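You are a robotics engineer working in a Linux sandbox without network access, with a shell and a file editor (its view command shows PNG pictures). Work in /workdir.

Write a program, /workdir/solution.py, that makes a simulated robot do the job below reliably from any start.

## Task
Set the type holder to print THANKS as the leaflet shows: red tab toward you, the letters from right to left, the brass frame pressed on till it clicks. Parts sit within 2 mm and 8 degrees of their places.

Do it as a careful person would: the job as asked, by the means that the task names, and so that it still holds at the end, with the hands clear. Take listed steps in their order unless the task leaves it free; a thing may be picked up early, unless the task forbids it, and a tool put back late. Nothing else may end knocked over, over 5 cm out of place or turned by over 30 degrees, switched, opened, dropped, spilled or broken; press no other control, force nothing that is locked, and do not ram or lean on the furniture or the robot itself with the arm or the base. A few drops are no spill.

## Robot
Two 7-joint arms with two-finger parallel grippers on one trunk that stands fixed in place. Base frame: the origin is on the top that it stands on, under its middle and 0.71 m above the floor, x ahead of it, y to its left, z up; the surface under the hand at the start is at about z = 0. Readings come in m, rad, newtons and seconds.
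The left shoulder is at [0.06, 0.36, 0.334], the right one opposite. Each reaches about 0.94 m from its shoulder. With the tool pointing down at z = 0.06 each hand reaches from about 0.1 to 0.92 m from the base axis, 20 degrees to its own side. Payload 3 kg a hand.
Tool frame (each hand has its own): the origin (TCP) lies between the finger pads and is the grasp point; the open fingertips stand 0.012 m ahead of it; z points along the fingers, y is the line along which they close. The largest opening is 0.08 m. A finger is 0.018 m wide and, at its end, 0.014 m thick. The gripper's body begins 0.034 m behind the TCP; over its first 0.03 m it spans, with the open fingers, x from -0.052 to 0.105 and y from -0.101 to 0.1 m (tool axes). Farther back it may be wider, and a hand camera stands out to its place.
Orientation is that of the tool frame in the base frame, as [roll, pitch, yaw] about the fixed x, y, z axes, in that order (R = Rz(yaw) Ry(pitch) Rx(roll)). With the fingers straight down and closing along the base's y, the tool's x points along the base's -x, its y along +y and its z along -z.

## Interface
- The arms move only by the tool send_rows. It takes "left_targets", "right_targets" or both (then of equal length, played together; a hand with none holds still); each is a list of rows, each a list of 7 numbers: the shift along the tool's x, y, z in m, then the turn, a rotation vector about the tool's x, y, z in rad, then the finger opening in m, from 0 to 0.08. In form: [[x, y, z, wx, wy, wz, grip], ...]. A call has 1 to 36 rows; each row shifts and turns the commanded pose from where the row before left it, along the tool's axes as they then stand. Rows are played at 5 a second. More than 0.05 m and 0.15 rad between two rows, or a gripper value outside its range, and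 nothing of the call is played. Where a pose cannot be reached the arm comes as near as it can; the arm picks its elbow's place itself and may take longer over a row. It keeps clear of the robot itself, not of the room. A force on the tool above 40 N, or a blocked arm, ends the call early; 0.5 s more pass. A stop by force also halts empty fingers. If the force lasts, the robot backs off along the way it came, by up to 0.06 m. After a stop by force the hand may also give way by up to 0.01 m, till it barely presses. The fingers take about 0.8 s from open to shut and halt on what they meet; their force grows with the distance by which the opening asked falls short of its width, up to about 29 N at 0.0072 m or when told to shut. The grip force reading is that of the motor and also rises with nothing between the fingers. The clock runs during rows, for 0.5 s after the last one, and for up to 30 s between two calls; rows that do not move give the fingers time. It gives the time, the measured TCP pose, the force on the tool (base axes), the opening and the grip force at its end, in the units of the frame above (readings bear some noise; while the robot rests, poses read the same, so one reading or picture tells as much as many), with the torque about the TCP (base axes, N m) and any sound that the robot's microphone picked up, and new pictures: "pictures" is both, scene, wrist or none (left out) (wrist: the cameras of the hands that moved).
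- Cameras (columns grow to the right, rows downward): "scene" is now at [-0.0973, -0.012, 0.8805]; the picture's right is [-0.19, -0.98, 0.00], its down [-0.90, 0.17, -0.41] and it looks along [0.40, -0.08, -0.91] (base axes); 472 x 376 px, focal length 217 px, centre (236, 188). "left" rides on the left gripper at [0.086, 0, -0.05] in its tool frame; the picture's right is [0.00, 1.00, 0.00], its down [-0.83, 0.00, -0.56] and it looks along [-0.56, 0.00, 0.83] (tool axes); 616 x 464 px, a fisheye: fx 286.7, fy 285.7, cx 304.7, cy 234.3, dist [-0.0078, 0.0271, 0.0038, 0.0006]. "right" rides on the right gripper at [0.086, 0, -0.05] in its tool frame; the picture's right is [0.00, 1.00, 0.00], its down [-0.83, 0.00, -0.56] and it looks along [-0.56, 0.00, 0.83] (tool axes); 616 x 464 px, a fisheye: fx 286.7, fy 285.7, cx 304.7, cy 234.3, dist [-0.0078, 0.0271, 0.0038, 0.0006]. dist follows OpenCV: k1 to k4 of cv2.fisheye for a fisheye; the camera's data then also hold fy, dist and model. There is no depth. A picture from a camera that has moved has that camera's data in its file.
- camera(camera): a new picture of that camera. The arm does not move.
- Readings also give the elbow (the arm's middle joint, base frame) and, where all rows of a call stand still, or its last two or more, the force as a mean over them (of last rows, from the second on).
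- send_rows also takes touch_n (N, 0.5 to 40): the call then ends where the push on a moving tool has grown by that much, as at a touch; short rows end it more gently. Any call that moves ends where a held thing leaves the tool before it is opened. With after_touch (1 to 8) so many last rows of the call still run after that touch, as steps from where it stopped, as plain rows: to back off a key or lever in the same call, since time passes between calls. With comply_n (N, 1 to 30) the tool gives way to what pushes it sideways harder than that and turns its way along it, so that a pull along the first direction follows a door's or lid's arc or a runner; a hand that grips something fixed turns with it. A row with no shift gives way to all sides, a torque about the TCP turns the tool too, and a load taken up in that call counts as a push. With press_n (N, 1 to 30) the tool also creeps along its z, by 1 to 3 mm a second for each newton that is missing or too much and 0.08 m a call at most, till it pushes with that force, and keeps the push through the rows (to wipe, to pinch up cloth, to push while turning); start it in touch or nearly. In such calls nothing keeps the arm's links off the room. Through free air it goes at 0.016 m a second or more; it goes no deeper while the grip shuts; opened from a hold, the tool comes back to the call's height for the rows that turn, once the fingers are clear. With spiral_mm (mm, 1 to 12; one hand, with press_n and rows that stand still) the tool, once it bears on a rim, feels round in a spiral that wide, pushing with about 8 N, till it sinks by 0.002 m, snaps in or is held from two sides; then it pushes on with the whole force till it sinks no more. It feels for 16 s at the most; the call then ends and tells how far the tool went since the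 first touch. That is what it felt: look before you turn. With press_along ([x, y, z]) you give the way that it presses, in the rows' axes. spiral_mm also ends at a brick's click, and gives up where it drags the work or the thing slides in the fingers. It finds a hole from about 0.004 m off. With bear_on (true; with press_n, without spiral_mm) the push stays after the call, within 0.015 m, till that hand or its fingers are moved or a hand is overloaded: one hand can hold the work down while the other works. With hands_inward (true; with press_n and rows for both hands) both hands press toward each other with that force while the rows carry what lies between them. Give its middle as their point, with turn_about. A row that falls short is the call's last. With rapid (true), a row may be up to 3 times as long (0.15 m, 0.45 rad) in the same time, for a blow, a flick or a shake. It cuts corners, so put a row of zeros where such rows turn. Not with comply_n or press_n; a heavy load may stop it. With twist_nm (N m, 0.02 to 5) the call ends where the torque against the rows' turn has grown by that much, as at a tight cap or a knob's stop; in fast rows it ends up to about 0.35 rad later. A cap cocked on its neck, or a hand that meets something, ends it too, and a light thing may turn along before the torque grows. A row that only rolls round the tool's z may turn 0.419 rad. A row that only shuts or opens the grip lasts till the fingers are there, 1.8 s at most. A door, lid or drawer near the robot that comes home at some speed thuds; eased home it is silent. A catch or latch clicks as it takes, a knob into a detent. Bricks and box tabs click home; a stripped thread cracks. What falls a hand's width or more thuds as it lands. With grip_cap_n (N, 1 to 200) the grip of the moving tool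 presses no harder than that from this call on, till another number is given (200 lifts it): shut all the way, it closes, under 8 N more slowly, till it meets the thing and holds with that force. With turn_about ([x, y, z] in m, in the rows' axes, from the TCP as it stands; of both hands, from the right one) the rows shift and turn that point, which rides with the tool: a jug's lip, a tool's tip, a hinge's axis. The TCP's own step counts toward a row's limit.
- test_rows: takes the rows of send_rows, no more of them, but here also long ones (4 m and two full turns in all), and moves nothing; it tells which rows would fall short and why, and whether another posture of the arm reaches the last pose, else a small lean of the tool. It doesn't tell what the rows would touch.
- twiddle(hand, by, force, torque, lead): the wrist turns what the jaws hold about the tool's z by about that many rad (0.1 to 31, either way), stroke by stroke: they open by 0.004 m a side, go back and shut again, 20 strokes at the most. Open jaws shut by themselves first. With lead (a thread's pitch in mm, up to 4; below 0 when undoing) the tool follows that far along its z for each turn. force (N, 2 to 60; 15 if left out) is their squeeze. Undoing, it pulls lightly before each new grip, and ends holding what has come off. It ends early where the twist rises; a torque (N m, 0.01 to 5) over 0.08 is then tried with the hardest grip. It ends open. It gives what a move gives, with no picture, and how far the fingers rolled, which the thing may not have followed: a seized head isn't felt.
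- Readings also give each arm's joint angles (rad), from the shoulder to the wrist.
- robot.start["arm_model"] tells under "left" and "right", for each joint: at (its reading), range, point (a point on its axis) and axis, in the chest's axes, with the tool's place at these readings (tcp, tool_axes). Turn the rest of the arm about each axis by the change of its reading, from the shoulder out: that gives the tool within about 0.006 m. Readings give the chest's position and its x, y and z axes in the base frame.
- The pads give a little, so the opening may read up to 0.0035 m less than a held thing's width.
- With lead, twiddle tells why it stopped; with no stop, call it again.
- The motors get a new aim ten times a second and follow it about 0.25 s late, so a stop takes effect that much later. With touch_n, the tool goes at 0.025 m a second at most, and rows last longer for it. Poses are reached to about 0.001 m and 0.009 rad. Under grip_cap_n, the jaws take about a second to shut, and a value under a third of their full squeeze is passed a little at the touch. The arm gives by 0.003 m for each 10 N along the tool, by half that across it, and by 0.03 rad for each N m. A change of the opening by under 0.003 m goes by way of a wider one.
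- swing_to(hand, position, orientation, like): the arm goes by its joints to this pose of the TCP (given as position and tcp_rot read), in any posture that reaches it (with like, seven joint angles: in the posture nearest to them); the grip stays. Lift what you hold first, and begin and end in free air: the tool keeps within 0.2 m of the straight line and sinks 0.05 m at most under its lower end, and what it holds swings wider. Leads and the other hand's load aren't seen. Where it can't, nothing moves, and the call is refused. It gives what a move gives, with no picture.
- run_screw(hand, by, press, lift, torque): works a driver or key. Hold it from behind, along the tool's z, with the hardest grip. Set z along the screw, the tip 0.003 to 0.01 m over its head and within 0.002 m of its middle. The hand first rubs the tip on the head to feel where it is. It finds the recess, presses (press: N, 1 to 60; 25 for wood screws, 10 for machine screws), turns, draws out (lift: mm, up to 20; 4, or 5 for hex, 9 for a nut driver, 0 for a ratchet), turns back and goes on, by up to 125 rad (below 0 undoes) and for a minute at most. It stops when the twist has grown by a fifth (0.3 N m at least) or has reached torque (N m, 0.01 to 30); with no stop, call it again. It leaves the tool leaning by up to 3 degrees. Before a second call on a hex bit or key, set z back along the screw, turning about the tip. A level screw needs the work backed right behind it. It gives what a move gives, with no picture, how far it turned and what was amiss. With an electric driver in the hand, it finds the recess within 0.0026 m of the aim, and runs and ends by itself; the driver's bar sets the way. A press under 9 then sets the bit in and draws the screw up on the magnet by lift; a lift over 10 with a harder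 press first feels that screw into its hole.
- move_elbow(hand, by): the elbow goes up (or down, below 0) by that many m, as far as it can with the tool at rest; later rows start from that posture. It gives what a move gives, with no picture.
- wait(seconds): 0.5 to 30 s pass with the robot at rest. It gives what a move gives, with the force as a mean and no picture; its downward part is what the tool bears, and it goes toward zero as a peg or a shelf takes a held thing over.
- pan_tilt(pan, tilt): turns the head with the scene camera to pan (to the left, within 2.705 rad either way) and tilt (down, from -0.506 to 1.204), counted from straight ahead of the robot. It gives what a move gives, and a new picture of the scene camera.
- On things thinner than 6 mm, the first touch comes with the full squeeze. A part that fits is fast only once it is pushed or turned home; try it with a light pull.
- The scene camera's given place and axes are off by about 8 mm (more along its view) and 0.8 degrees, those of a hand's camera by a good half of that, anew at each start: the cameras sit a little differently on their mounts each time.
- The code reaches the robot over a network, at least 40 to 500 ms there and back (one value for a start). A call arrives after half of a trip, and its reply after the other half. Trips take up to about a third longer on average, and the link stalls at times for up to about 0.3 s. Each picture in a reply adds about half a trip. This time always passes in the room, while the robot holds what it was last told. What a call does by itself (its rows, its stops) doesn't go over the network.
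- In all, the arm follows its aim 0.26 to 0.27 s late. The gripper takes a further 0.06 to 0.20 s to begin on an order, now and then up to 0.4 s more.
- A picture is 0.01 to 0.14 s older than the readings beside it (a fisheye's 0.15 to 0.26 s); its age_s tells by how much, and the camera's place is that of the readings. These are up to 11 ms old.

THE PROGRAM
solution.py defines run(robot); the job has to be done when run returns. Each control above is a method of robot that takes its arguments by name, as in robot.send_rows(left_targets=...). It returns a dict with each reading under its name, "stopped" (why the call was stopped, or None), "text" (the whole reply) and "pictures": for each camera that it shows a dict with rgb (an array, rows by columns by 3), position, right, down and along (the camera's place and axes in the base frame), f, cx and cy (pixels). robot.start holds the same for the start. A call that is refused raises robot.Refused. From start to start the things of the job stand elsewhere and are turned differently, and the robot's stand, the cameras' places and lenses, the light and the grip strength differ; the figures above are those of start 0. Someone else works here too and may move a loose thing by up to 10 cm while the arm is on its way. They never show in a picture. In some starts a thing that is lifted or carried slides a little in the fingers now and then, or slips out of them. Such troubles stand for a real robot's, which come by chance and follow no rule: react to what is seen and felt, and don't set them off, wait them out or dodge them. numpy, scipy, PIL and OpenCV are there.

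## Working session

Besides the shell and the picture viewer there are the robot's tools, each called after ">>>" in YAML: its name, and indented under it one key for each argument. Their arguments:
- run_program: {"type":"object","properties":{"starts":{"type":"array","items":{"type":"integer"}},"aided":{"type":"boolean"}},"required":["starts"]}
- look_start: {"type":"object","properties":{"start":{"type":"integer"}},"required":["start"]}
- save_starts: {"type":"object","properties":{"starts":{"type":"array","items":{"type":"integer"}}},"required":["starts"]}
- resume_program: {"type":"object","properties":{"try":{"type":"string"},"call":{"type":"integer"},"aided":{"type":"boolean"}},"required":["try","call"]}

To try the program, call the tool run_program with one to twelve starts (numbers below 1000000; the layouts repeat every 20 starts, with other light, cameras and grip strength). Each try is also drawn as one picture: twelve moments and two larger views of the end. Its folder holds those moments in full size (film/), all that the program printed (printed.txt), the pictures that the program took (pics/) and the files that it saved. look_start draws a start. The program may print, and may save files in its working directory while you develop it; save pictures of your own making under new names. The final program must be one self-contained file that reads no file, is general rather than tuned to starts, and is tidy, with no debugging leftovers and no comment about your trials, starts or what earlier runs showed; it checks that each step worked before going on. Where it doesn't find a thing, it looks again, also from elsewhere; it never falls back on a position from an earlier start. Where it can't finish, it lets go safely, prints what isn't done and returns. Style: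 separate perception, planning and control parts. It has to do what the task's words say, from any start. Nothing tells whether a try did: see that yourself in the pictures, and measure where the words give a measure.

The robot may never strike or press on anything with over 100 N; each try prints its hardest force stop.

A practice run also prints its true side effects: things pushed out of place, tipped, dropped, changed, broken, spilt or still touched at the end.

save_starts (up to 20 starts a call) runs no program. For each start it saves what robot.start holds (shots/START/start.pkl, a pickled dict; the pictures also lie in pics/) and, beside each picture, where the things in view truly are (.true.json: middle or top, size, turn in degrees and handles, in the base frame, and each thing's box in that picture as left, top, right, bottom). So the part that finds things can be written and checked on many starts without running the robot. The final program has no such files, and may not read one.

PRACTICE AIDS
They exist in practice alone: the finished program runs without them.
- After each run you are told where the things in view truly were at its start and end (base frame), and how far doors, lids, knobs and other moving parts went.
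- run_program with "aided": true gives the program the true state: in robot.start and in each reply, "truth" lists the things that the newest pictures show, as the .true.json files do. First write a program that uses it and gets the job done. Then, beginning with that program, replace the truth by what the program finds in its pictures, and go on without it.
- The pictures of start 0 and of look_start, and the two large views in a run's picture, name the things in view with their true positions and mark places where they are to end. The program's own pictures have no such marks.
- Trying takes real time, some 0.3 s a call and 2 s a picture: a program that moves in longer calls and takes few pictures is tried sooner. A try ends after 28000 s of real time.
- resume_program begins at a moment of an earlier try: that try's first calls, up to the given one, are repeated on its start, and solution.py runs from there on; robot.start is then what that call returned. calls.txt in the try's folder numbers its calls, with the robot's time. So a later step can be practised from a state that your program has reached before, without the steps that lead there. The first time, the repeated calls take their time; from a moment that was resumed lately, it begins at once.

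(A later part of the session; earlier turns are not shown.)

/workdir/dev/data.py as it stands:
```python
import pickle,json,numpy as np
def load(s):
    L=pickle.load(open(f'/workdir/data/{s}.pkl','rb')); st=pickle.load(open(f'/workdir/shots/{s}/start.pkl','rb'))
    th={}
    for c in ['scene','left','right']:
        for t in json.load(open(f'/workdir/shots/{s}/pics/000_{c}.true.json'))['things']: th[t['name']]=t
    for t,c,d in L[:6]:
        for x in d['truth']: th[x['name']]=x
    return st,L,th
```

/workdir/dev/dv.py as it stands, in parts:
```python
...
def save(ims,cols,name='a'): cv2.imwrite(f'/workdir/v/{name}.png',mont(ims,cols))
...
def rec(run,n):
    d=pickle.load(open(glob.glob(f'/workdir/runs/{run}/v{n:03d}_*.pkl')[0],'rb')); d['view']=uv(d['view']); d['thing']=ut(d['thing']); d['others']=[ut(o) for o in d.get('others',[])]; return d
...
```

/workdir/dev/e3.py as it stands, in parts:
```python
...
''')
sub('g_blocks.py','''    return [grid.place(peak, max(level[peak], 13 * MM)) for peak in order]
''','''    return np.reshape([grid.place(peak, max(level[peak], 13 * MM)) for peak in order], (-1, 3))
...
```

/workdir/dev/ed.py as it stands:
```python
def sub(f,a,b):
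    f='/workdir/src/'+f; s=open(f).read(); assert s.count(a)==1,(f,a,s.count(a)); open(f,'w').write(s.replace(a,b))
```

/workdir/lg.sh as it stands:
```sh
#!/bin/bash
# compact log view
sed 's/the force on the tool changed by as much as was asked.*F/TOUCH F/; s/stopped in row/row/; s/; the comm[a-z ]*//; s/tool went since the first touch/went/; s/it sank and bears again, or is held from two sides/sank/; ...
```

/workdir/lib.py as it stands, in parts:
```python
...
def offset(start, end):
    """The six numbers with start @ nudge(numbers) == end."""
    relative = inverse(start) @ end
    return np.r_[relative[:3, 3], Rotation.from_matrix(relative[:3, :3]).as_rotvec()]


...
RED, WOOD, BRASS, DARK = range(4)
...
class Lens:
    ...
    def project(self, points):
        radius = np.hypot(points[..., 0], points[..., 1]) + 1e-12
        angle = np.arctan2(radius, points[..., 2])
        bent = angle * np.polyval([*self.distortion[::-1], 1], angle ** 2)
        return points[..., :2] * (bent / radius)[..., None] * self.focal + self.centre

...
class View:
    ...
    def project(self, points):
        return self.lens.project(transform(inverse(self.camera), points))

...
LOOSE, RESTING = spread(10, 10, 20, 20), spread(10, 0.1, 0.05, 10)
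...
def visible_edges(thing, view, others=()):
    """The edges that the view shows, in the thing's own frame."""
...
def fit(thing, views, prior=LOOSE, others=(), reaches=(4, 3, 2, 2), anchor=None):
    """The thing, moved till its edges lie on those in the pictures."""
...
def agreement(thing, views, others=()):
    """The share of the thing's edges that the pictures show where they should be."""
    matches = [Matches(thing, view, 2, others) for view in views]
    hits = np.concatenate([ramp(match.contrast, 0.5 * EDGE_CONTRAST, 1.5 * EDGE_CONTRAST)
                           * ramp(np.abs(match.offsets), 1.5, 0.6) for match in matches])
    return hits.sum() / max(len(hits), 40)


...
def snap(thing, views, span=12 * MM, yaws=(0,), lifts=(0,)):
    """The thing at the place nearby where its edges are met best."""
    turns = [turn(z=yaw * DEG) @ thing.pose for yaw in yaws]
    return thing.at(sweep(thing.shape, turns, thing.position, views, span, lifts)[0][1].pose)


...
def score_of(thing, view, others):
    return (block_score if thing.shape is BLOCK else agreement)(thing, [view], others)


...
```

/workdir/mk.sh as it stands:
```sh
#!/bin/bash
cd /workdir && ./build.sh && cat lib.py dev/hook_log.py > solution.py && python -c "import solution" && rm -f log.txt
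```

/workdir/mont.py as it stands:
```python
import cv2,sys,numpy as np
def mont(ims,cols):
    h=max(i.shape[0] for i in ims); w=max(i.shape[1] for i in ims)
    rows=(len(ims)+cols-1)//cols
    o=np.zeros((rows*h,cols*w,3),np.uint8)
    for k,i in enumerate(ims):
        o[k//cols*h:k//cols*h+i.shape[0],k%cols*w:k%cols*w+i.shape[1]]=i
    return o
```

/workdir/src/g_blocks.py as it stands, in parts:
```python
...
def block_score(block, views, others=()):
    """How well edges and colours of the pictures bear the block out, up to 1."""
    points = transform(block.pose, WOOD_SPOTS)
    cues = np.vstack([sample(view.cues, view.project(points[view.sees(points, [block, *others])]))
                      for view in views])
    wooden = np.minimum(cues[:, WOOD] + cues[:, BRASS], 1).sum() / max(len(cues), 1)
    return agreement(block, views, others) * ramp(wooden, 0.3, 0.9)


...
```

View /workdir/v/a.png

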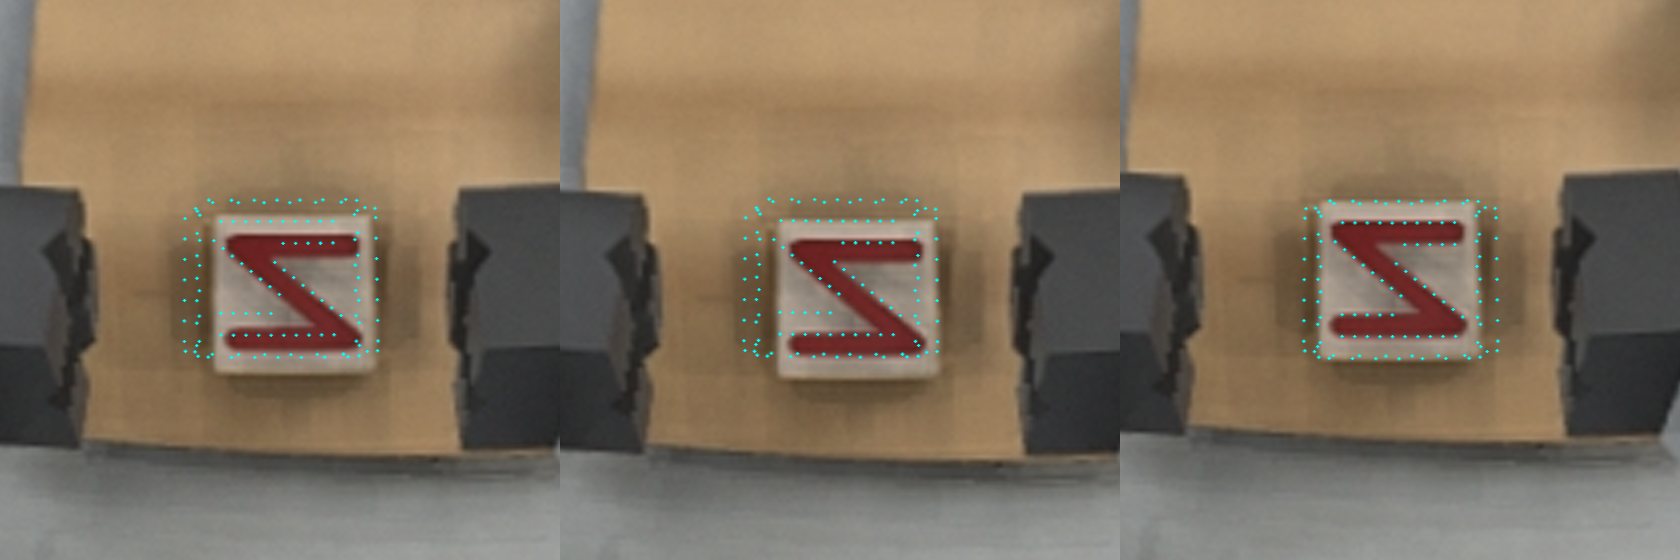

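```bash
cd /workdir/dev && export OMP_NUM_THREADS=1 && cat > e4.py <<'E'
from ed import sub
sub('g_blocks.py','''    wooden = np.minimum(cues[:, WOOD] + cues[:, BRASS], 1).sum() / max(len(cues), 1)
''','''    wooden = np.minimum(cues[:, WOOD] + cues[:, BRASS], 1).mean() if len(cues) else 1
''')
E
python e4.py; cd ..; ./mk.sh; cd dev; cat > t27.py <<'E'
from dv import *
ims=[]
for run,n in (('034_start61',33),('034_start65',31)):
    d=rec(run,n); t,v,o=d['thing'],d['view'],d['others']
    gs=[t,snap(t,[v],*d['a'])]; F=[fit(g,[v],RESTING,o,(5,4,3,2,2)) for g in gs]
    print([(score_of(f,v,o),agreement(f,[v],o),len(visible_edges(f,v,o).points),offset(t.pose,f.pose)) for f in F])
E
python t27.py; cd ..; ./lg.sh 034_start65 200 | sed -n 1,14p; ./lg.sh 034_start66 200 | sed -n '/^\[394/,/^\[425/p'
```

```text
[(np.float64(0.1342213397078571), np.float64(0.5254627592140707), 122, array([-0.001, -0.   ,  0.   ,  0.   , -0.   , -0.008])), (np.float64(0.8776573315070904), np.float64(0.8776573315070904), 123, array([ 0.002,  0.002,  0.   ,  0.   , -0.   , -0.005]))]
[(np.float64(0.0), np.float64(0.3633240630619608), 117, array([-0.001, -0.   , -0.   ,  0.   , -0.   ,  0.033])), (np.float64(0.9104506717102979), np.float64(0.9104506717102979), 117, array([ 0.002, -0.006,  0.   , -0.   , -0.   , -0.003]))]
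[53 85s] SCENE filled set() holder [311.0,178.9,34.0] -96.6 frame [222.9,109.8,26.5] t0 None@514,-28,12t102 None@504,19,10t89 N@501,145,12t0 S@398,264,12t0 E@380,140,24t0 L@443,80,24t0 T@287,48,24t0 H
[54 85s] PLAN holder None tilt0 right c1.3 w48/60 y83p0>y90p0 lean0 rest0 at [310.8,163.9] later 0.0
[56 114s]   v1 again holder 0.97 [-0.3,-0.1,0] [0,0,-0.2] truth type hol [5.0,-0.8,0] tilt 0
[63 122s] TROUBLE the holder is not held as it should be
[93 178s] SCENE filled set() holder [312.0,178.7,34.1] -96.9 frame [222.6,109.8,26.5] t0 None@503,18,10t89 None@513,-28,13t103 N@501,145,12t0 E@380,140,24t0 L@443,80,24t0 S@397,264,12t0 H@426,-14,24t0
[94 178s] PLAN holder None tilt0 right c1.4 w48/60 y83p-15>y90p-15 lean0 rest0 at [310.3,163.8] later 0.0
[96 205s]   v2 again holder 0.96 [0.1,0,0.1] [0,0,-0.2] truth type hol [5.0,-0.4,0.1] tilt 0
[105 216s]   >> row 9 (right hand): TOUCH F [[0.6,0.1,-7.0]]
[108 219s]   v3 again holder 0.94 [1.1,-0.5,0.1] [0,0,-0.2] truth type hol [4.8,-0.3,0] tilt 0
[109 219s] PLAN block T tilt0 right c0.7 w20/32 y146p-0>y90p-0 SEAT
[111 224s]   v4 again block 0.86 [-0.5,-0.1,0] [0,0,-0.7] truth letter t [-0.9,0.2,0] tilt 0
[117 232s]   v5 held 0.94 [0.2,0.3,0] [0,-0.2,0] gap 19.2 truth letter t [-0.1,0.7,0.2] tilt 1
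[117 232s]   v6 again holder 0.97 [-0.2,0.3,0] [0,0,-0.3] truth type hol [5.1,-0.2,0] tilt 0
[123 251s]   >> the right went: [0.0006,0.0016,0.0001] | row 4 (right hand): sankF [[0.4,-0.2,1.0]]
[394 822s] PLAN block None tilt160 left c0.2 w20/32 y0p-10>y-180p43 lean4 rest103 at [374.1,-95.2] later 1.2
[396 849s] TROUBLE the block is not where it was
[396 849s]   v31 again block FAILED truth letter s [25.6,-51.5,-2.5] tilt 103
[425 901s] SCENE filled {0,1,2,3,4} holder [248.4,10.4,34.0] -91.0 frame [172.5,9.9,26.5] t0 E@330,40,24t0 None@329,-47,25t102 L@393,-20,24t0
```

>>> run_program:
  starts: [60,66,67,68,69,70,71,73,74,75,77,78]
  aided: true

```text
start 60: the program ran to its end; ended at 512 s after 257 calls; force stops 0; side effects: none; picture: runs/039_start60/film.png
truly, at the start (base frame, m): type holder middle [0.23, -0.052, 0.023], turned -86.0 degrees; letter t block middle [0.467, 0.093, 0.014], turned 44.0 degrees; letter h block middle [0.222, -0.178, 0.026], turned -130.0 degrees; letter a block middle [0.457, -0.025, 0.014], turned -88.0 degrees; letter n block middle [0.468, -0.08, 0.014], turned -73.0 degrees; letter k block middle [0.298, 0.109, 0.01], turned 99.0 degrees; letter s block middle [0.46, -0.132, 0.014], turned 100.0 degrees; brass frame middle [0.159, -0.057, 0.02], turned -86.0 degrees; stamp leaflet middle [0.637, 0.089, 0.133], turned -90.0 degrees; flask lid middle [0.717, -0.188, 0.147], turned -90.0 degrees; phone stand middle [0.402, -0.273, 0.037], turned -114.0 degrees; vacuum flask middle [0.717, -0.188, 0.073], turned -90.0 degrees; letter l block middle [0.38, -0.072, 0.026], turned -86.0 degrees; scribble pad middle [0.225, -0.335, 0.005], turned -94.0 degrees; olive gel pen cap middle [0.4, 0.114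, 0.004], turned 81.0 degrees; frosted glass bowl middle [0.693, -0.37, 0.021], turned -90.0 degrees
truly, at the end (base frame, m): type holder middle [0.23, -0.051, 0.023], turned -86.0 degrees; letter t block middle [0.239, -0.109, 0.036], turned -86.0 degrees; letter h block middle [0.238, -0.086, 0.036], turned -86.0 degrees; letter a block middle [0.236, -0.063, 0.036], turned -86.0 degrees; letter n block middle [0.234, -0.039, 0.036], turned -86.0 degrees; letter k block middle [0.233, -0.015, 0.036], turned -86.0 degrees; letter s block middle [0.231, 0.008, 0.036], turned 94.0 degrees; brass frame middle [0.235, -0.051, 0.03], turned -86.0 degrees; pen holder middle [0.427, 0.526, 0.051], turned -83.0 degrees; wooden pen tray middle [0.235, -0.6, 0.012], turned 0.0 degrees; grey rollerball pen middle [0.284, 0.515, 0.005], turned -92.0 degrees; aqua click pen middle [0.35, 0.456, 0.005], turned -104.0 degrees; wiping cloth middle [0.475, -0.62, 0.001], its own corners [[0.376, -0.512, 0.001], [0.365, -0.705, 0.003], [0.561, -0.719, 0.004], [0.573, -0.525, 0.003]], 100% lying open; thick black marker middle [0.282, 0.453, 0.008], turned -97.0 degrees; black brush pen middle [0.323, 0.434, 0.005], turned -98.0 degrees
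Done: the holder is set for THANKS and the frame is on.

start 66: the program ran to its end; ended at 567 s after 296 calls; force stops 0; side effects: none; picture: runs/039_start66/film.png
truly, at the start (base frame, m): type holder middle [0.245, 0.01, 0.023], turned -90.0 degrees; letter t block middle [0.472, 0.069, 0.014], turned 112.0 degrees; letter h block middle [0.184, -0.109, 0.026], turned -68.0 degrees; letter a block middle [0.325, 0.154, 0.014], turned -98.0 degrees; letter n block middle [0.357, 0.079, 0.026], turned -179.0 degrees; letter k block middle [0.311, -0.019, 0.026], turned 32.0 degrees; letter s block middle [0.324, -0.149, 0.012], turned 165.0 degrees; brass frame middle [0.173, 0.01, 0.02], turned -90.0 degrees; stamp leaflet middle [0.609, 0.136, 0.133], turned -88.0 degrees; flask lid middle [0.717, -0.138, 0.147], turned -90.0 degrees; phone stand middle [0.402, -0.223, 0.037], turned -114.0 degrees; frosted glass bowl middle [0.693, -0.32, 0.021], turned -90.0 degrees; vacuum flask middle [0.717, -0.138, 0.073], turned -90.0 degrees; remote control middle [0.679, -0.192, 0.007], turned -99.0 degrees; olive gel pen cap middle [0.4, 0.164, 0.004], turned 81.0 degrees; frosted gel pen cap middle [0.319, 0.187, 0.004], turned -102.0 degrees
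truly, at the end (base frame, m): type holder middle [0.245, 0.01, 0.023], turned -90.0 degrees; letter t block middle [0.25, -0.048, 0.036], turned -90.0 degrees; letter h block middle [0.251, -0.024, 0.036], turned -90.0 degrees; letter a block middle [0.25, -0.001, 0.036], turned -89.0 degrees; letter n block middle [0.25, 0.022, 0.036], turned 90.0 degrees; letter k block middle [0.25, 0.046, 0.036], turned -90.0 degrees; letter s block middle [0.25, 0.069, 0.036], turned -90.0 degrees; brass frame middle [0.25, 0.01, 0.03], turned -90.0 degrees; pen holder middle [0.427, 0.576, 0.051], turned -83.0 degrees; grey rollerball pen middle [0.284, 0.565, 0.005], turned -92.0 degrees; aqua click pen middle [0.35, 0.506, 0.005], turned -104.0 degrees; wooden pen tray middle [0.235, -0.55, 0.012], turned 0.0 degrees; thick black marker middle [0.282, 0.503, 0.008], turned -97.0 degrees; black brush pen middle [0.323, 0.484, 0.005], turned -98.0 degrees; black double marker middle [0.317, 0.472, 0.005], turned -99.0 degrees; peach gel pen middle [0.296, 0.465, 0.005], turned -99.0 degrees
truly, parts that move: pen button slides from 0 (shut) to 5 (open) mm: -0 at the start, -0 to -0 on the way, -0 at the end
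Looking again: the block is not where it was
Done: the holder is set for THANKS and the frame is on.

start 67: the program ran to its end; ended at 580 s after 326 calls; force stops 0; side effects: none; picture: runs/039_start67/film.png
truly, at the start (base frame, m): type holder middle [0.245, 0.06, 0.023], turned -90.0 degrees; letter t block middle [0.294, 0.186, 0.026], turned 71.0 degrees; letter h block middle [0.444, -0.088, 0.014], turned 158.0 degrees; letter a block middle [0.222, -0.1, 0.012], turned 163.0 degrees; letter n block middle [0.407, 0.09, 0.026], turned 21.0 degrees; letter k block middle [0.455, 0.047, 0.01], turned -86.0 degrees; letter s block middle [0.472, -0.013, 0.014], turned -9.0 degrees; brass frame middle [0.173, 0.06, 0.02], turned -90.0 degrees; stamp leaflet middle [0.637, 0.229, 0.133], turned -88.0 degrees; phone stand middle [0.402, -0.173, 0.037], turned -114.0 degrees; flask lid middle [0.717, -0.088, 0.147], turned -90.0 degrees; vacuum flask middle [0.717, -0.088, 0.073], turned -90.0 degrees; remote control middle [0.679, -0.142, 0.007], turned -99.0 degrees; letter l block middle [0.393, 0.03, 0.026], turned -90.0 degrees; olive gel pen cap middle [0.4, 0.214, 0.004], turned 81.0 degrees; frosted glass bowl middle [0.693, -0.27, 0.021], turned -90.0 degrees
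truly, at the end (base frame, m): type holder middle [0.245, 0.059, 0.023], turned -90.0 degrees; letter t block middle [0.25, 0.001, 0.036], turned -90.0 degrees; letter h block middle [0.25, 0.025, 0.036], turned 90.0 degrees; letter a block middle [0.25, 0.048, 0.036], turned -90.0 degrees; letter n block middle [0.25, 0.071, 0.036], turned -90.0 degrees; letter k block middle [0.25, 0.094, 0.036], turned -90.0 degrees; letter s block middle [0.25, 0.118, 0.036], turned -90.0 degrees; brass frame middle [0.25, 0.059, 0.03], turned -90.0 degrees; pen holder middle [0.427, 0.626, 0.051], turned -83.0 degrees; aqua click pen middle [0.35, 0.556, 0.005], turned -104.0 degrees; grey rollerball pen middle [0.284, 0.615, 0.005], turned -92.0 degrees; thick black marker middle [0.282, 0.553, 0.008], turned -97.0 degrees; black brush pen middle [0.323, 0.534, 0.005], turned -98.0 degrees; black double marker middle [0.317, 0.522, 0.005], turned -99.0 degrees; peach gel pen middle [0.296, 0.515, 0.005], turned -99.0 degrees; grey twin-tip pen middle [0.287, 0.506, 0.004], turned -100.0 degrees
truly, parts that move: pen button slides from 0 (shut) to 5 (open) mm: -0 at the start, -0 to -0 on the way, -0 at the end
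Done: the holder is set for THANKS and the frame is on.

start 68: the program ran to its end; ended at 675 s after 367 calls; force stops 0; side effects: none; picture: runs/039_start68/film.png
truly, at the start (base frame, m): type holder middle [0.291, 0.006, 0.023], turned -91.0 degrees; letter t block middle [0.362, 0.155, 0.01], turned -168.0 degrees; letter h block middle [0.522, 0.091, 0.014], turned 96.0 degrees; letter a block middle [0.509, 0.022, 0.014], turned 56.0 degrees; letter n block middle [0.329, -0.112, 0.026], turned 73.0 degrees; letter k block middle [0.516, -0.048, 0.014], turned 129.0 degrees; letter s block middle [0.465, 0.083, 0.026], turned 18.0 degrees; brass frame middle [0.219, 0.007, 0.02], turned -91.0 degrees; flask lid middle [0.767, -0.138, 0.147], turned -90.0 degrees; stamp leaflet middle [0.665, 0.181, 0.133], turned -93.0 degrees; vacuum flask middle [0.767, -0.138, 0.073], turned -90.0 degrees; remote control middle [0.729, -0.192, 0.007], turned -99.0 degrees; frosted glass bowl middle [0.743, -0.32, 0.021], turned -90.0 degrees; phone stand middle [0.452, -0.223, 0.037], turned -114.0 degrees; olive gel pen cap middle [0.45, 0.164, 0.004], turned 81.0 degrees; long grey twin marker cap middle [0.363, 0.327, 0.012], turned -88.0 degrees
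truly, at the end (base frame, m): type holder middle [0.29, 0.005, 0.023], turned -90.0 degrees; letter t block middle [0.294, -0.054, 0.036], turned -91.0 degrees; letter h block middle [0.294, -0.031, 0.036], turned -91.0 degrees; letter a block middle [0.294, -0.007, 0.036], turned -90.0 degrees; letter n block middle [0.294, 0.016, 0.036], turned 90.0 degrees; letter k block middle [0.295, 0.04, 0.036], turned -91.0 degrees; letter s block middle [0.295, 0.063, 0.036], turned -90.0 degrees; brass frame middle [0.295, 0.005, 0.03], turned -90.0 degrees; pen holder middle [0.477, 0.576, 0.051], turned -83.0 degrees; grey rollerball pen middle [0.334, 0.565, 0.005], turned -92.0 degrees; wooden pen tray middle [0.285, -0.55, 0.012], turned 0.0 degrees; olive gel pen middle [0.333, 0.529, 0.004], turned -94.0 degrees; thick black marker middle [0.332, 0.503, 0.008], turned -97.0 degrees; aqua click pen middle [0.4, 0.506, 0.005], turned -104.0 degrees; black brush pen middle [0.373, 0.484, 0.005], turned -98.0 degrees; long double marker cap middle [0.302, 0.483, 0.006], turned 81.0 degrees
truly, parts that move: pen button slides from 0 (shut) to 5 (open) mm: -0 at the start, -0 to -0 on the way, -0 at the end
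Looking again: the right hand did not get there (stopped in row 14 (right hand): the held thing left the tool)
Done: the holder is set for THANKS and the frame is on.

start 69: the program ran to its end; ended at 515 s after 286 calls; force stops 0; side effects: none; picture: runs/039_start69/film.png
truly, at the start (base frame, m): type holder middle [0.307, -0.003, 0.023], turned -87.0 degrees; letter t block middle [0.503, 0.035, 0.014], turned -178.0 degrees; letter h block middle [0.325, -0.123, 0.026], turned 146.0 degrees; letter a block middle [0.296, 0.161, 0.012], turned -15.0 degrees; letter n block middle [0.474, 0.109, 0.026], turned -96.0 degrees; letter k block middle [0.395, 0.178, 0.016], turned 126.0 degrees; letter s block middle [0.431, -0.081, 0.026], turned 67.0 degrees; brass frame middle [0.22, 0.092, 0.02], turned 99.0 degrees; phone stand middle [0.452, -0.223, 0.037], turned -114.0 degrees; stamp leaflet middle [0.653, 0.221, 0.133], turned -96.0 degrees; flask lid middle [0.767, -0.138, 0.147], turned -90.0 degrees; frosted glass bowl middle [0.743, -0.32, 0.021], turned -90.0 degrees; remote control middle [0.729, -0.192, 0.007], turned -99.0 degrees; vacuum flask middle [0.767, -0.138, 0.073], turned -90.0 degrees; olive gel pen cap middle [0.45, 0.164, 0.004], turned 81.0 degrees; scribble pad middle [0.275, -0.285, 0.005], turned -94.0 degrees
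truly, at the end (base frame, m): type holder middle [0.302, -0.002, 0.023], turned -85.0 degrees; letter t block middle [0.313, -0.059, 0.036], turned -85.0 degrees; letter h block middle [0.311, -0.036, 0.036], turned 95.0 degrees; letter a block middle [0.308, -0.013, 0.036], turned -85.0 degrees; letter n block middle [0.306, 0.01, 0.036], turned 95.0 degrees; letter k block middle [0.305, 0.033, 0.036], turned -85.0 degrees; letter s block middle [0.303, 0.057, 0.036], turned 95.0 degrees; brass frame middle [0.307, -0.001, 0.03], turned 95.0 degrees; pen holder middle [0.477, 0.576, 0.051], turned -83.0 degrees; grey rollerball pen middle [0.334, 0.565, 0.005], turned -92.0 degrees; wooden pen tray middle [0.285, -0.55, 0.012], turned 0.0 degrees; thick black marker middle [0.332, 0.503, 0.008], turned -97.0 degrees; aqua click pen middle [0.4, 0.506, 0.005], turned -104.0 degrees; black brush pen middle [0.373, 0.484, 0.005], turned -98.0 degrees; peach gel pen middle [0.346, 0.465, 0.005], turned -99.0 degrees; grey twin-tip pen middle [0.337, 0.456, 0.004], turned -100.0 degrees
truly, parts that move: pen button slides from 0 (shut) to 5 (open) mm: -0 at the start, -0 to -0 on the way, -0 at the end
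Done: the holder is set for THANKS and the frame is on.

start 70: the program ran to its end; ended at 408 s after 237 calls; force stops 0; side effects: none; picture: runs/039_start70/film.png
truly, at the start (base frame, m): type holder middle [0.295, -0.04, 0.023], turned -90.0 degrees; letter t block middle [0.27, 0.081, 0.026], turned 135.0 degrees; letter h block middle [0.386, -0.117, 0.026], turned 97.0 degrees; letter a block middle [0.444, 0.099, 0.024], turned -129.0 degrees; letter n block middle [0.504, 0.076, 0.014], turned -43.0 degrees; letter k block middle [0.514, -0.009, 0.014], turned -80.0 degrees; letter s block middle [0.274, -0.152, 0.026], turned 33.0 degrees; brass frame middle [0.223, -0.04, 0.02], turned -90.0 degrees; stamp leaflet middle [0.683, 0.139, 0.133], turned -90.0 degrees; phone stand middle [0.452, -0.273, 0.037], turned -114.0 degrees; olive gel pen cap middle [0.45, 0.114, 0.004], turned 81.0 degrees; flask lid middle [0.767, -0.188, 0.147], turned -90.0 degrees; plain twin-tip pen cap middle [0.372, 0.212, 0.004], turned -142.0 degrees; frosted gel pen cap middle [0.369, 0.137, 0.004], turned -102.0 degrees; peach gel pen cap middle [0.357, 0.194, 0.005], turned -170.0 degrees; long black twin marker cap middle [0.362, 0.231, 0.004], turned -90.0 degrees
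truly, at the end (base frame, m): type holder middle [0.294, -0.042, 0.023], turned -91.0 degrees; letter t block middle [0.298, -0.101, 0.036], turned -91.0 degrees; letter h block middle [0.299, -0.077, 0.036], turned 89.0 degrees; letter a block middle [0.298, -0.054, 0.036], turned -91.0 degrees; letter n block middle [0.299, -0.03, 0.036], turned -90.0 degrees; letter k block middle [0.299, -0.007, 0.036], turned -91.0 degrees; letter s block middle [0.3, 0.017, 0.036], turned 89.0 degrees; brass frame middle [0.299, -0.042, 0.03], turned -91.0 degrees; pen holder middle [0.477, 0.525, 0.051], turned -84.0 degrees; wooden pen tray middle [0.285, -0.6, 0.012], turned 0.0 degrees; grey rollerball pen middle [0.334, 0.515, 0.005], turned -92.0 degrees; olive gel pen middle [0.333, 0.479, 0.004], turned -94.0 degrees; thick black marker middle [0.332, 0.453, 0.008], turned -97.0 degrees; aqua click pen middle [0.4, 0.456, 0.005], turned -104.0 degrees; black brush pen middle [0.373, 0.434, 0.005], turned -98.0 degrees; long double marker cap middle [0.302, 0.433, 0.006], turned 81.0 degrees
truly, parts that move: pen button slides from 0 (shut) to 5 (open) mm: -0 at the start, -0 to -0 on the way, -0 at the end
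Done: the holder is set for THANKS and the frame is on.

start 71: the program ran to its end; ended at 683 s after 354 calls; force stops 0; side effects: none; picture: runs/039_start71/film.png
truly, at the start (base frame, m): type holder middle [0.245, 0.01, 0.023], turned -90.0 degrees; letter t block middle [0.473, -0.095, 0.014], turned 155.0 degrees; letter h block middle [0.196, -0.164, 0.014], turned -7.0 degrees; letter a block middle [0.353, -0.013, 0.026], turned 158.0 degrees; letter n block middle [0.37, 0.16, 0.015], turned -142.0 degrees; letter k block middle [0.292, -0.145, 0.014], turned -64.0 degrees; letter s block middle [0.341, -0.08, 0.026], turned 178.0 degrees; brass frame middle [0.173, 0.01, 0.02], turned -90.0 degrees; flask lid middle [0.717, -0.138, 0.147], turned -90.0 degrees; vacuum flask middle [0.717, -0.138, 0.073], turned -90.0 degrees; frosted glass bowl middle [0.693, -0.32, 0.021], turned -90.0 degrees; stamp leaflet middle [0.581, 0.253, 0.133], turned -85.0 degrees; remote control middle [0.679, -0.192, 0.007], turned -99.0 degrees; phone stand middle [0.402, -0.223, 0.037], turned -114.0 degrees; letter l block middle [0.393, -0.02, 0.026], turned -90.0 degrees; olive gel pen cap middle [0.4, 0.163, 0.004], turned 81.0 degrees
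truly, at the end (base frame, m): type holder middle [0.243, 0.011, 0.023], turned -89.0 degrees; letter t block middle [0.249, -0.047, 0.036], turned -89.0 degrees; letter h block middle [0.248, -0.024, 0.036], turned 91.0 degrees; letter a block middle [0.248, -0.001, 0.036], turned -89.0 degrees; letter n block middle [0.248, 0.023, 0.036], turned 91.0 degrees; letter k block middle [0.247, 0.046, 0.036], turned -89.0 degrees; letter s block middle [0.247, 0.069, 0.036], turned -89.0 degrees; brass frame middle [0.248, 0.011, 0.03], turned -89.0 degrees; pen holder middle [0.427, 0.576, 0.051], turned -83.0 degrees; grey rollerball pen middle [0.284, 0.565, 0.005], turned -92.0 degrees; aqua click pen middle [0.35, 0.506, 0.005], turned -104.0 degrees; thick black marker middle [0.282, 0.503, 0.008], turned -97.0 degrees; wooden pen tray middle [0.235, -0.55, 0.012], turned 0.0 degrees; black brush pen middle [0.323, 0.484, 0.005], turned -98.0 degrees; black double marker middle [0.317, 0.472, 0.005], turned -99.0 degrees; peach gel pen middle [0.296, 0.465, 0.005], turned -99.0 degrees
Looking again: the left hand did not get there (stopped in row 15 (left hand): the held thing left the tool)
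Done: the holder is set for THANKS and the frame is on.

start 73: the program ran to its end; ended at 550 s after 305 calls; force stops 0; side effects: none; picture: runs/039_start73/film.png
truly, at the start (base frame, m): type holder middle [0.313, 0.086, 0.023], turned -92.0 degrees; letter t block middle [0.403, 0.155, 0.026], turned -2.0 degrees; letter h block middle [0.395, 0.244, 0.012], turned 14.0 degrees; letter a block middle [0.504, 0.277, 0.014], turned 175.0 degrees; letter n block middle [0.46, 0.296, 0.012], turned 162.0 degrees; letter k block middle [0.513, -0.01, 0.018], turned -119.0 degrees; letter s block middle [0.392, -0.015, 0.026], turned 81.0 degrees; brass frame middle [0.241, 0.088, 0.02], turned -92.0 degrees; flask lid middle [0.767, -0.038, 0.147], turned -90.0 degrees; phone stand middle [0.452, -0.123, 0.037], turned -114.0 degrees; letter l block middle [0.46, 0.051, 0.026], turned -92.0 degrees; vacuum flask middle [0.767, -0.038, 0.073], turned -90.0 degrees; remote control middle [0.729, -0.092, 0.007], turned -99.0 degrees; long grey twin marker cap middle [0.363, 0.427, 0.012], turned -88.0 degrees; long red twin marker cap middle [0.362, 0.434, 0.005], turned -88.0 degrees; sketching pencil guard middle [0.373, 0.409, 0.004], turned -90.0 degrees
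truly, at the end (base frame, m): type holder middle [0.314, 0.084, 0.023], turned -91.0 degrees; letter t block middle [0.318, 0.026, 0.036], turned -91.0 degrees; letter h block middle [0.318, 0.049, 0.036], turned -91.0 degrees; letter a block middle [0.319, 0.073, 0.036], turned -91.0 degrees; letter n block middle [0.319, 0.096, 0.036], turned 89.0 degrees; letter k block middle [0.32, 0.12, 0.036], turned -91.0 degrees; letter s block middle [0.32, 0.143, 0.036], turned 89.0 degrees; brass frame middle [0.319, 0.084, 0.03], turned -91.0 degrees; pen holder middle [0.477, 0.676, 0.051], turned -83.0 degrees; thick black marker middle [0.332, 0.603, 0.008], turned -97.0 degrees; black brush pen middle [0.373, 0.584, 0.005], turned -98.0 degrees; long double marker cap middle [0.302, 0.583, 0.006], turned 81.0 degrees; peach gel pen middle [0.346, 0.565, 0.005], turned -99.0 degrees; grey twin-tip pen middle [0.337, 0.556, 0.004], turned -100.0 degrees; aqua click pen middle [0.4, 0.606, 0.005], turned -104.0 degrees; black sign pen middle [0.357, 0.539, 0.005], turned -99.0 degrees
truly, parts that move: pen button slides from 0 (shut) to 5 (open) mm: -0 at the start, -0 to -0 on the way, -0 at the end
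Done: the holder is set for THANKS and the frame is on.

start 74: the program ran to its end; ended at 475 s after 271 calls; force stops 0; side effects: none; picture: runs/039_start74/film.png
truly, at the start (base frame, m): type holder middle [0.305, -0.001, 0.023], turned -92.0 degrees; letter t block middle [0.51, 0.037, 0.018], turned 72.0 degrees; letter h block middle [0.262, -0.121, 0.026], turned 19.0 degrees; letter a block middle [0.331, 0.166, 0.012], turned 157.0 degrees; letter n block middle [0.405, 0.187, 0.014], turned 103.0 degrees; letter k block middle [0.341, -0.124, 0.026], turned -66.0 degrees; letter s block middle [0.455, 0.095, 0.026], turned 111.0 degrees; brass frame middle [0.233, 0.002, 0.02], turned -92.0 degrees; flask lid middle [0.767, -0.138, 0.147], turned -90.0 degrees; stamp leaflet middle [0.653, 0.178, 0.133], turned -89.0 degrees; vacuum flask middle [0.767, -0.138, 0.073], turned -90.0 degrees; long grey twin marker cap middle [0.363, 0.327, 0.012], turned -88.0 degrees; pen holder middle [0.477, 0.575, 0.051], turned -84.0 degrees; charcoal pencil guard middle [0.369, 0.343, 0.004], turned -88.0 degrees; sketching pencil guard middle [0.373, 0.309, 0.004], turned -90.0 degrees; long red twin marker cap middle [0.362, 0.334, 0.005], turned -88.0 degrees
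truly, at the end (base frame, m): type holder middle [0.304, -0.003, 0.023], turned -91.0 degrees; letter t block middle [0.308, -0.062, 0.036], turned -91.0 degrees; letter h block middle [0.309, -0.038, 0.036], turned 89.0 degrees; letter a block middle [0.309, -0.015, 0.036], turned -91.0 degrees; letter n block middle [0.31, 0.009, 0.036], turned 89.0 degrees; letter k block middle [0.31, 0.032, 0.036], turned -91.0 degrees; letter s block middle [0.311, 0.055, 0.036], turned 89.0 degrees; brass frame middle [0.309, -0.003, 0.03], turned -91.0 degrees; pen holder middle [0.477, 0.575, 0.051], turned -84.0 degrees; grey rollerball pen middle [0.334, 0.565, 0.005], turned -92.0 degrees; wooden pen tray middle [0.285, -0.55, 0.012], turned 0.0 degrees; thick black marker middle [0.332, 0.503, 0.008], turned -97.0 degrees; aqua click pen middle [0.4, 0.506, 0.005], turned -104.0 degrees; black brush pen middle [0.373, 0.484, 0.005], turned -98.0 degrees; black double marker middle [0.367, 0.472, 0.005], turned -99.0 degrees; peach gel pen middle [0.346, 0.465, 0.005], turned -99.0 degrees
truly, parts that move: pen button slides from 0 (shut) to 5 (open) mm: -0 at the start, -0 to -0 on the way, -0 at the end; right table drawer slides from 0 (shut) to 280 (open) mm: 0 at the start, 0 to 0 on the way, 0 at the end
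Done: the holder is set for THANKS and the frame is on.

start 75: the program ran to its end; ended at 520 s after 275 calls; force stops 0; side effects: none; picture: runs/039_start75/film.png
truly, at the start (base frame, m): type holder middle [0.295, -0.09, 0.023], turned -90.0 degrees; letter t block middle [0.491, 0.071, 0.012], turned 177.0 degrees; letter h block middle [0.353, -0.105, 0.026], turned 166.0 degrees; letter a block middle [0.501, -0.078, 0.014], turned 42.0 degrees; letter n block middle [0.385, 0.059, 0.014], turned 28.0 degrees; letter k block middle [0.522, -0.152, 0.014], turned 78.0 degrees; letter s block middle [0.357, -0.209, 0.026], turned 153.0 degrees; brass frame middle [0.223, -0.09, 0.02], turned -90.0 degrees; stamp leaflet middle [0.653, 0.136, 0.133], turned -84.0 degrees; phone stand middle [0.452, -0.323, 0.037], turned -114.0 degrees; olive gel pen cap middle [0.449, 0.064, 0.004], turned 81.0 degrees; wiping cloth middle [0.525, -0.67, 0.001], its own corners [[0.426, -0.562, 0.001], [0.415, -0.755, 0.003], [0.611, -0.769, 0.004], [0.623, -0.575, 0.003]], 100% lying open; scribble pad middle [0.275, -0.385, 0.005], turned -94.0 degrees; frosted gel pen cap middle [0.369, 0.087, 0.004], turned -102.0 degrees; letter e block middle [0.38, -0.06, 0.026], turned -90.0 degrees; frosted glass bowl middle [0.743, -0.42, 0.021], turned -90.0 degrees
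truly, at the end (base frame, m): type holder middle [0.292, -0.086, 0.023], turned -89.0 degrees; letter t block middle [0.299, -0.144, 0.036], turned -88.0 degrees; letter h block middle [0.298, -0.121, 0.036], turned -88.0 degrees; letter a block middle [0.297, -0.097, 0.036], turned -89.0 degrees; letter n block middle [0.297, -0.074, 0.036], turned 91.0 degrees; letter k block middle [0.296, -0.05, 0.036], turned -89.0 degrees; letter s block middle [0.296, -0.027, 0.036], turned -89.0 degrees; brass frame middle [0.297, -0.086, 0.03], turned -89.0 degrees; pen holder middle [0.477, 0.476, 0.051], turned -83.0 degrees; wooden pen tray middle [0.285, -0.65, 0.012], turned 0.0 degrees; sponge middle [0.27, 0.74, 0.016]; grey rollerball pen middle [0.334, 0.465, 0.005], turned -92.0 degrees
Done: the holder is set for THANKS and the frame is on.

start 77: the program ran to its end; ended at 668 s after 325 calls; force stops 0; side effects: none; picture: runs/039_start77/film.png
truly, at the start (base frame, m): type holder middle [0.245, 0.06, 0.023], turned -90.0 degrees; letter t block middle [0.344, 0.26, 0.01], turned 60.0 degrees; letter h block middle [0.306, -0.009, 0.026], turned 168.0 degrees; letter a block middle [0.319, -0.057, 0.026], turned -19.0 degrees; letter n block middle [0.257, -0.069, 0.026], turned 42.0 degrees; letter k block middle [0.455, 0.127, 0.014], turned -70.0 degrees; letter s block middle [0.407, -0.093, 0.014], turned 108.0 degrees; brass frame middle [0.158, 0.137, 0.017], turned -95.0 degrees; stamp leaflet middle [0.59, 0.202, 0.133], turned -90.0 degrees; flask lid middle [0.717, -0.088, 0.147], turned -90.0 degrees; olive gel pen cap middle [0.4, 0.214, 0.004], turned 81.0 degrees; frosted glass bowl middle [0.693, -0.27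, 0.021], turned -90.0 degrees; vacuum flask middle [0.717, -0.088, 0.073], turned -90.0 degrees; remote control middle [0.679, -0.142, 0.007], turned -99.0 degrees; frosted gel pen cap middle [0.319, 0.237, 0.004], turned -102.0 degrees; plain twin-tip pen cap middle [0.322, 0.312, 0.004], turned -142.0 degrees
truly, at the end (base frame, m): type holder middle [0.247, 0.057, 0.023], turned -90.0 degrees; letter t block middle [0.251, -0.002, 0.036], turned -90.0 degrees; letter h block middle [0.252, 0.022, 0.036], turned 90.0 degrees; letter a block middle [0.252, 0.046, 0.036], turned -90.0 degrees; letter n block middle [0.252, 0.069, 0.036], turned 90.0 degrees; letter k block middle [0.252, 0.092, 0.036], turned -90.0 degrees; letter s block middle [0.252, 0.115, 0.036], turned 90.0 degrees; brass frame middle [0.252, 0.057, 0.03], turned -90.0 degrees; pen holder middle [0.427, 0.626, 0.051], turned -83.0 degrees; aqua click pen middle [0.35, 0.556, 0.005], turned -104.0 degrees; grey rollerball pen middle [0.284, 0.615, 0.005], turned -92.0 degrees; thick black marker middle [0.282, 0.553, 0.008], turned -97.0 degrees; black brush pen middle [0.323, 0.534, 0.005], turned -98.0 degrees; black double marker middle [0.317, 0.522, 0.005], turned -99.0 degrees; peach gel pen middle [0.296, 0.515, 0.005], turned -99.0 degrees; grey twin-tip pen middle [0.287, 0.506, 0.004], turned -100.0 degrees
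truly, parts that move: pen button slides from 0 (shut) to 5 (open) mm: -0 at the start, -0 to -0 on the way, -0 at the end
Looking again: the block is not where it was
Done: the holder is set for THANKS and the frame is on.

start 78: the program ran to its end; ended at 553 s after 304 calls; force stops 0; side effects: none; picture: runs/039_start78/film.png
truly, at the start (base frame, m): type holder middle [0.295, 0.01, 0.023], turned -90.0 degrees; letter t block middle [0.361, 0.171, 0.012], turned -26.0 degrees; letter h block middle [0.422, 0.095, 0.026], turned 39.0 degrees; letter a block middle [0.446, -0.145, 0.01], turned 133.0 degrees; letter n block middle [0.392, -0.115, 0.026], turned -17.0 degrees; letter k block middle [0.298, -0.153, 0.014], turned -55.0 degrees; letter s block middle [0.499, 0.018, 0.018], turned 114.0 degrees; brass frame middle [0.223, 0.01, 0.02], turned -90.0 degrees; flask lid middle [0.767, -0.138, 0.147], turned -90.0 degrees; stamp leaflet middle [0.648, 0.219, 0.133], turned -94.0 degrees; vacuum flask middle [0.767, -0.138, 0.073], turned -90.0 degrees; olive gel pen cap middle [0.45, 0.164, 0.004], turned 81.0 degrees; remote control middle [0.729, -0.192, 0.007], turned -99.0 degrees; frosted glass bowl middle [0.743, -0.32, 0.021], turned -90.0 degrees; phone stand middle [0.452, -0.223, 0.037], turned -114.0 degrees; frosted gel pen cap middle [0.37, 0.19, 0.004], turned -97.0 degrees
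truly, at the end (base frame, m): type holder middle [0.294, 0.01, 0.023], turned -91.0 degrees; letter t block middle [0.298, -0.049, 0.036], turned -90.0 degrees; letter h block middle [0.298, -0.025, 0.036], turned 89.0 degrees; letter a block middle [0.299, -0.002, 0.036], turned -91.0 degrees; letter n block middle [0.299, 0.021, 0.036], turned -91.0 degrees; letter k block middle [0.3, 0.045, 0.036], turned -91.0 degrees; letter s block middle [0.301, 0.068, 0.036], turned -91.0 degrees; brass frame middle [0.299, 0.009, 0.03], turned -91.0 degrees; pen holder middle [0.477, 0.576, 0.051], turned -83.0 degrees; grey rollerball pen middle [0.334, 0.565, 0.005], turned -92.0 degrees; wooden pen tray middle [0.285, -0.55, 0.012], turned 0.0 degrees; thick black marker middle [0.332, 0.503, 0.008], turned -97.0 degrees; aqua click pen middle [0.4, 0.506, 0.005], turned -104.0 degrees; black brush pen middle [0.373, 0.484, 0.005], turned -98.0 degrees; peach gel pen middle [0.346, 0.465, 0.005], turned -99.0 degrees; grey twin-tip pen middle [0.337, 0.456, 0.004], turned -100.0 degrees
truly, parts that move: pen button slides from 0 (shut) to 5 (open) mm: -0 at the start, -0 to -0 on the way, -0 at the end
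Done: the holder is set for THANKS and the frame is on.
```

```bash
cd /workdir; grep -c STRAIGHT runs/039*/log.txt | tr '\n' ' '; grep -h STRAIGHT runs/039*/log.txt; for s in 66 68 71 77; do echo == $s; ./lg.sh 039_start$s 230 | grep -E -B1 -A3 "TROUBLE" | grep -v "test:"; done; grep -h "pressed" runs/039*/log.txt | awk '{print $6}' | tr -d '],' | sort -n | uniq -c | tr '\n' ' '
```

```text
runs/039_start60/log.txt:0 runs/039_start66/log.txt:1 runs/039_start67/log.txt:1 runs/039_start68/log.txt:0 runs/039_start69/log.txt:0 runs/039_start70/log.txt:0 runs/039_start71/log.txt:0 runs/039_start73/log.txt:0 runs/039_start74/log.txt:0 runs/039_start75/log.txt:0 runs/039_start77/log.txt:0 runs/039_start78/log.txt:0 [234 470s]   STRAIGHTENED [150, -26, -118, 151, -5, 36, -127] -> [54, 12, -15, 148, 37, 45, -158]
[239 448s]   STRAIGHTENED [164, -66, -111, 111, -49, 73, -118] -> [47, 31, -2, 114, 15, 58, -160]
== 66
[59 131s] PLAN block T tilt0 left c0.7 w20/32 y22p-5>y-180p-5 SEAT
[60 132s] TROUBLE the block is not where it was
[60 132s]   v1 again block FAILED truth letter t [-17.0,60.3,0.1] tilt 0
[88 185s] SCENE filled set() holder [250.1,10.0,34.0] -89.9 frame [173.0,9.9,26.5] t0 None@325,-147,13t102 E@330,40,24t0 N@357,79,24t0 T@489,9,12t0 K@311,-19,24t0 L@393,-20,24t0 A@325,154,12t0 H@184,-109,24t0
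[92 216s] PLAN block T tilt0 right c1.6 w20/32 y25p-10>y180p-10 SEAT
== 68
[275 506s]   >> row 14 (right hand): the held thing left the toolF [[-0.7,0.1,-0.4]]
[275 506s] TROUBLE the right hand did not get there (row 14 (right hand): the held thing left the tool)
[305 562s] SCENE filled {0,1,2,3,4} holder [294.8,5.4,34.0] -90.7 frame [218.1,7.0,26.5] t0 E@376,35,24t0 S@336,75,24t0 L@438,-26,24t0
[309 584s] PLAN block S tilt0 right c0.3 w20/32 y162p-5>y75p-5 lean0 rest0 at [450.6,63.4] later 0.7
[310 586s]   v33 again block 0.87 [-0.6,0.1,0] [0,0,-0.2] truth letter s [-0.4,-0.7,0] tilt 0
== 71
[204 384s]   >> row 15 (left hand): the held thing left the toolF [[-0.2,0.1,0.6]]
[204 384s] TROUBLE the left hand did not get there (row 15 (left hand): the held thing left the tool)
[235 443s] SCENE filled {0,1,2} holder [249.0,9.8,34.0] -90.3 frame [172.5,9.8,26.5] t0 None@389,39,22t94 E@330,40,24t0 K@292,-145,12t0 S@300,-33,24t0 L@393,-20,24t0
[238 474s]   v23 again block 0.84 [0,-0.2,-0.3] [-1.3,-2.5,0.2] truth letter n [1.1,-0.2,0.2] tilt 90
[238 474s]   READ None -> N
== 77
[171 348s] PLAN block N tilt0 left c0.8 w20/32 y-139p5>y-91p5 SEAT
[172 349s] TROUBLE the block is not where it was
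[172 349s]   v18 again block FAILED truth letter n [15.8,27.0,16.0] tilt 90
[200 407s] SCENE filled {0,1,2} holder [249.9,58.2,34.0] -90.7 frame [156.2,136.8,24.1] t12 None@241,-95,10t91 E@330,89,24t0 S@407,-93,12t0 L@394,29,24t0 K@455,127,12t0
[203 441s]   v19 again block 0.67 [0,0.1,-1.1] [0.2,0.3,-0.2] truth letter n [0,0.7,0.3] tilt 90
      1 -0.5       1 -0.3       1 -0.2       2 -0.1       3 -0.0       3 0.0      10 0.1      13 0.2       8 0.3       9 0.4      11 0.5      11 0.6       2 0.7       5 0.8       3 1.0       1 1.4 
```

```bash
cd /workdir && ./lg.sh 039_start77 150 | sed -n '/^\[1[2-7][0-9] /p' | grep -v ">>"; cd dev; export OMP_NUM_THREADS=1; cat > t28.py <<'E'
from dv import *
import sys
run=sys.argv[1]; p=np.array(eval(sys.argv[2])); ims=[]
for n in eval(sys.argv[3]):
    v=rec(run,n)['view']; im=cv2.convertScaleAbs(v.rgb[...,::-1],alpha=1.3); u=v.project(p); cv2.circle(im,tuple(u.astype(int)),25,(255,255,0),1); cv2.putText(im,str(n),(5,25),0,1,(255,255,255),2); ims.append(cv2.resize(im,None,fx=.8,fy=.8,interpolation=cv2.INTER_AREA))
save(ims,3)
E
python t28.py 039_start77 "[.257,-.069,.026]" "range(13,19)"
```

```text
[120 257s]   v9 again holder 0.95 [1.6,-1.2,0] [0,0,-1.1] truth type hol [4.7,-0.3,0] tilt 0
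[120 257s]   pocket 0 ('T',(0.7))
[127 273s] PLAN block H tilt0 right c0.7 w20/32 y168p-0>y89p0 SEAT
[128 275s]   v10 again block 0.85 [-0.4,-1.2,0] [0,0,0.8] truth letter h [-0.8,-0.2,0] tilt 0
[135 287s]   v11 held 0.94 [0.4,0.2,-0.4] [0,-0.9,0] gap 19.1 truth letter h [-0.2,0.4,0.3] tilt 0
[135 287s]   v12 again holder 0.88 [0.1,0,0] [0,0,0.1] truth type hol [4.6,-0.4,-0.1] tilt 0
[141 296s]   pressed [0.1,0.6,0.6] False
[144 300s]   v13 again holder 0.93 [-0.1,0.3,0] [0,0,-0.1] truth type hol [4.9,-0.3,-0.1] tilt 0
[144 300s]   pocket 1 ('H',(1.6))
[148 303s] PLAN block A tilt0 right c0.7 w20/32 y161p0>y89p0 SEAT
[149 305s]   v14 again block 0.86 [-0.3,-1.0,0] [0,0,-0.2] truth letter a [-0.7,0,0] tilt 0
[156 317s]   v15 held 0.89 [0.1,0.3,-0.3] [0,-0.3,0] gap 19.2 truth letter a [0.2,1.1,0.3] tilt 1
[156 317s]   v16 again holder 0.87 [-0.7,-0.3,0] [0,0,0.1] truth type hol [4.7,0.4,-0.1] tilt 0
[162 330s]   pressed [1.5,0,0.8] False
[165 334s]   v17 again holder 0.86 [0.9,1.5,0] [0,0,0.4] truth type hol [5.2,0.5,-0.1] tilt 0
[165 334s]   pocket 2 ('A',(1.0))
[171 348s] PLAN block N tilt0 left c0.8 w20/32 y-139p5>y-91p5 SEAT
[172 349s] TROUBLE the block is not where it was
[172 349s]   v18 again block FAILED truth letter n [15.8,27.0,16.0] tilt 90
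```

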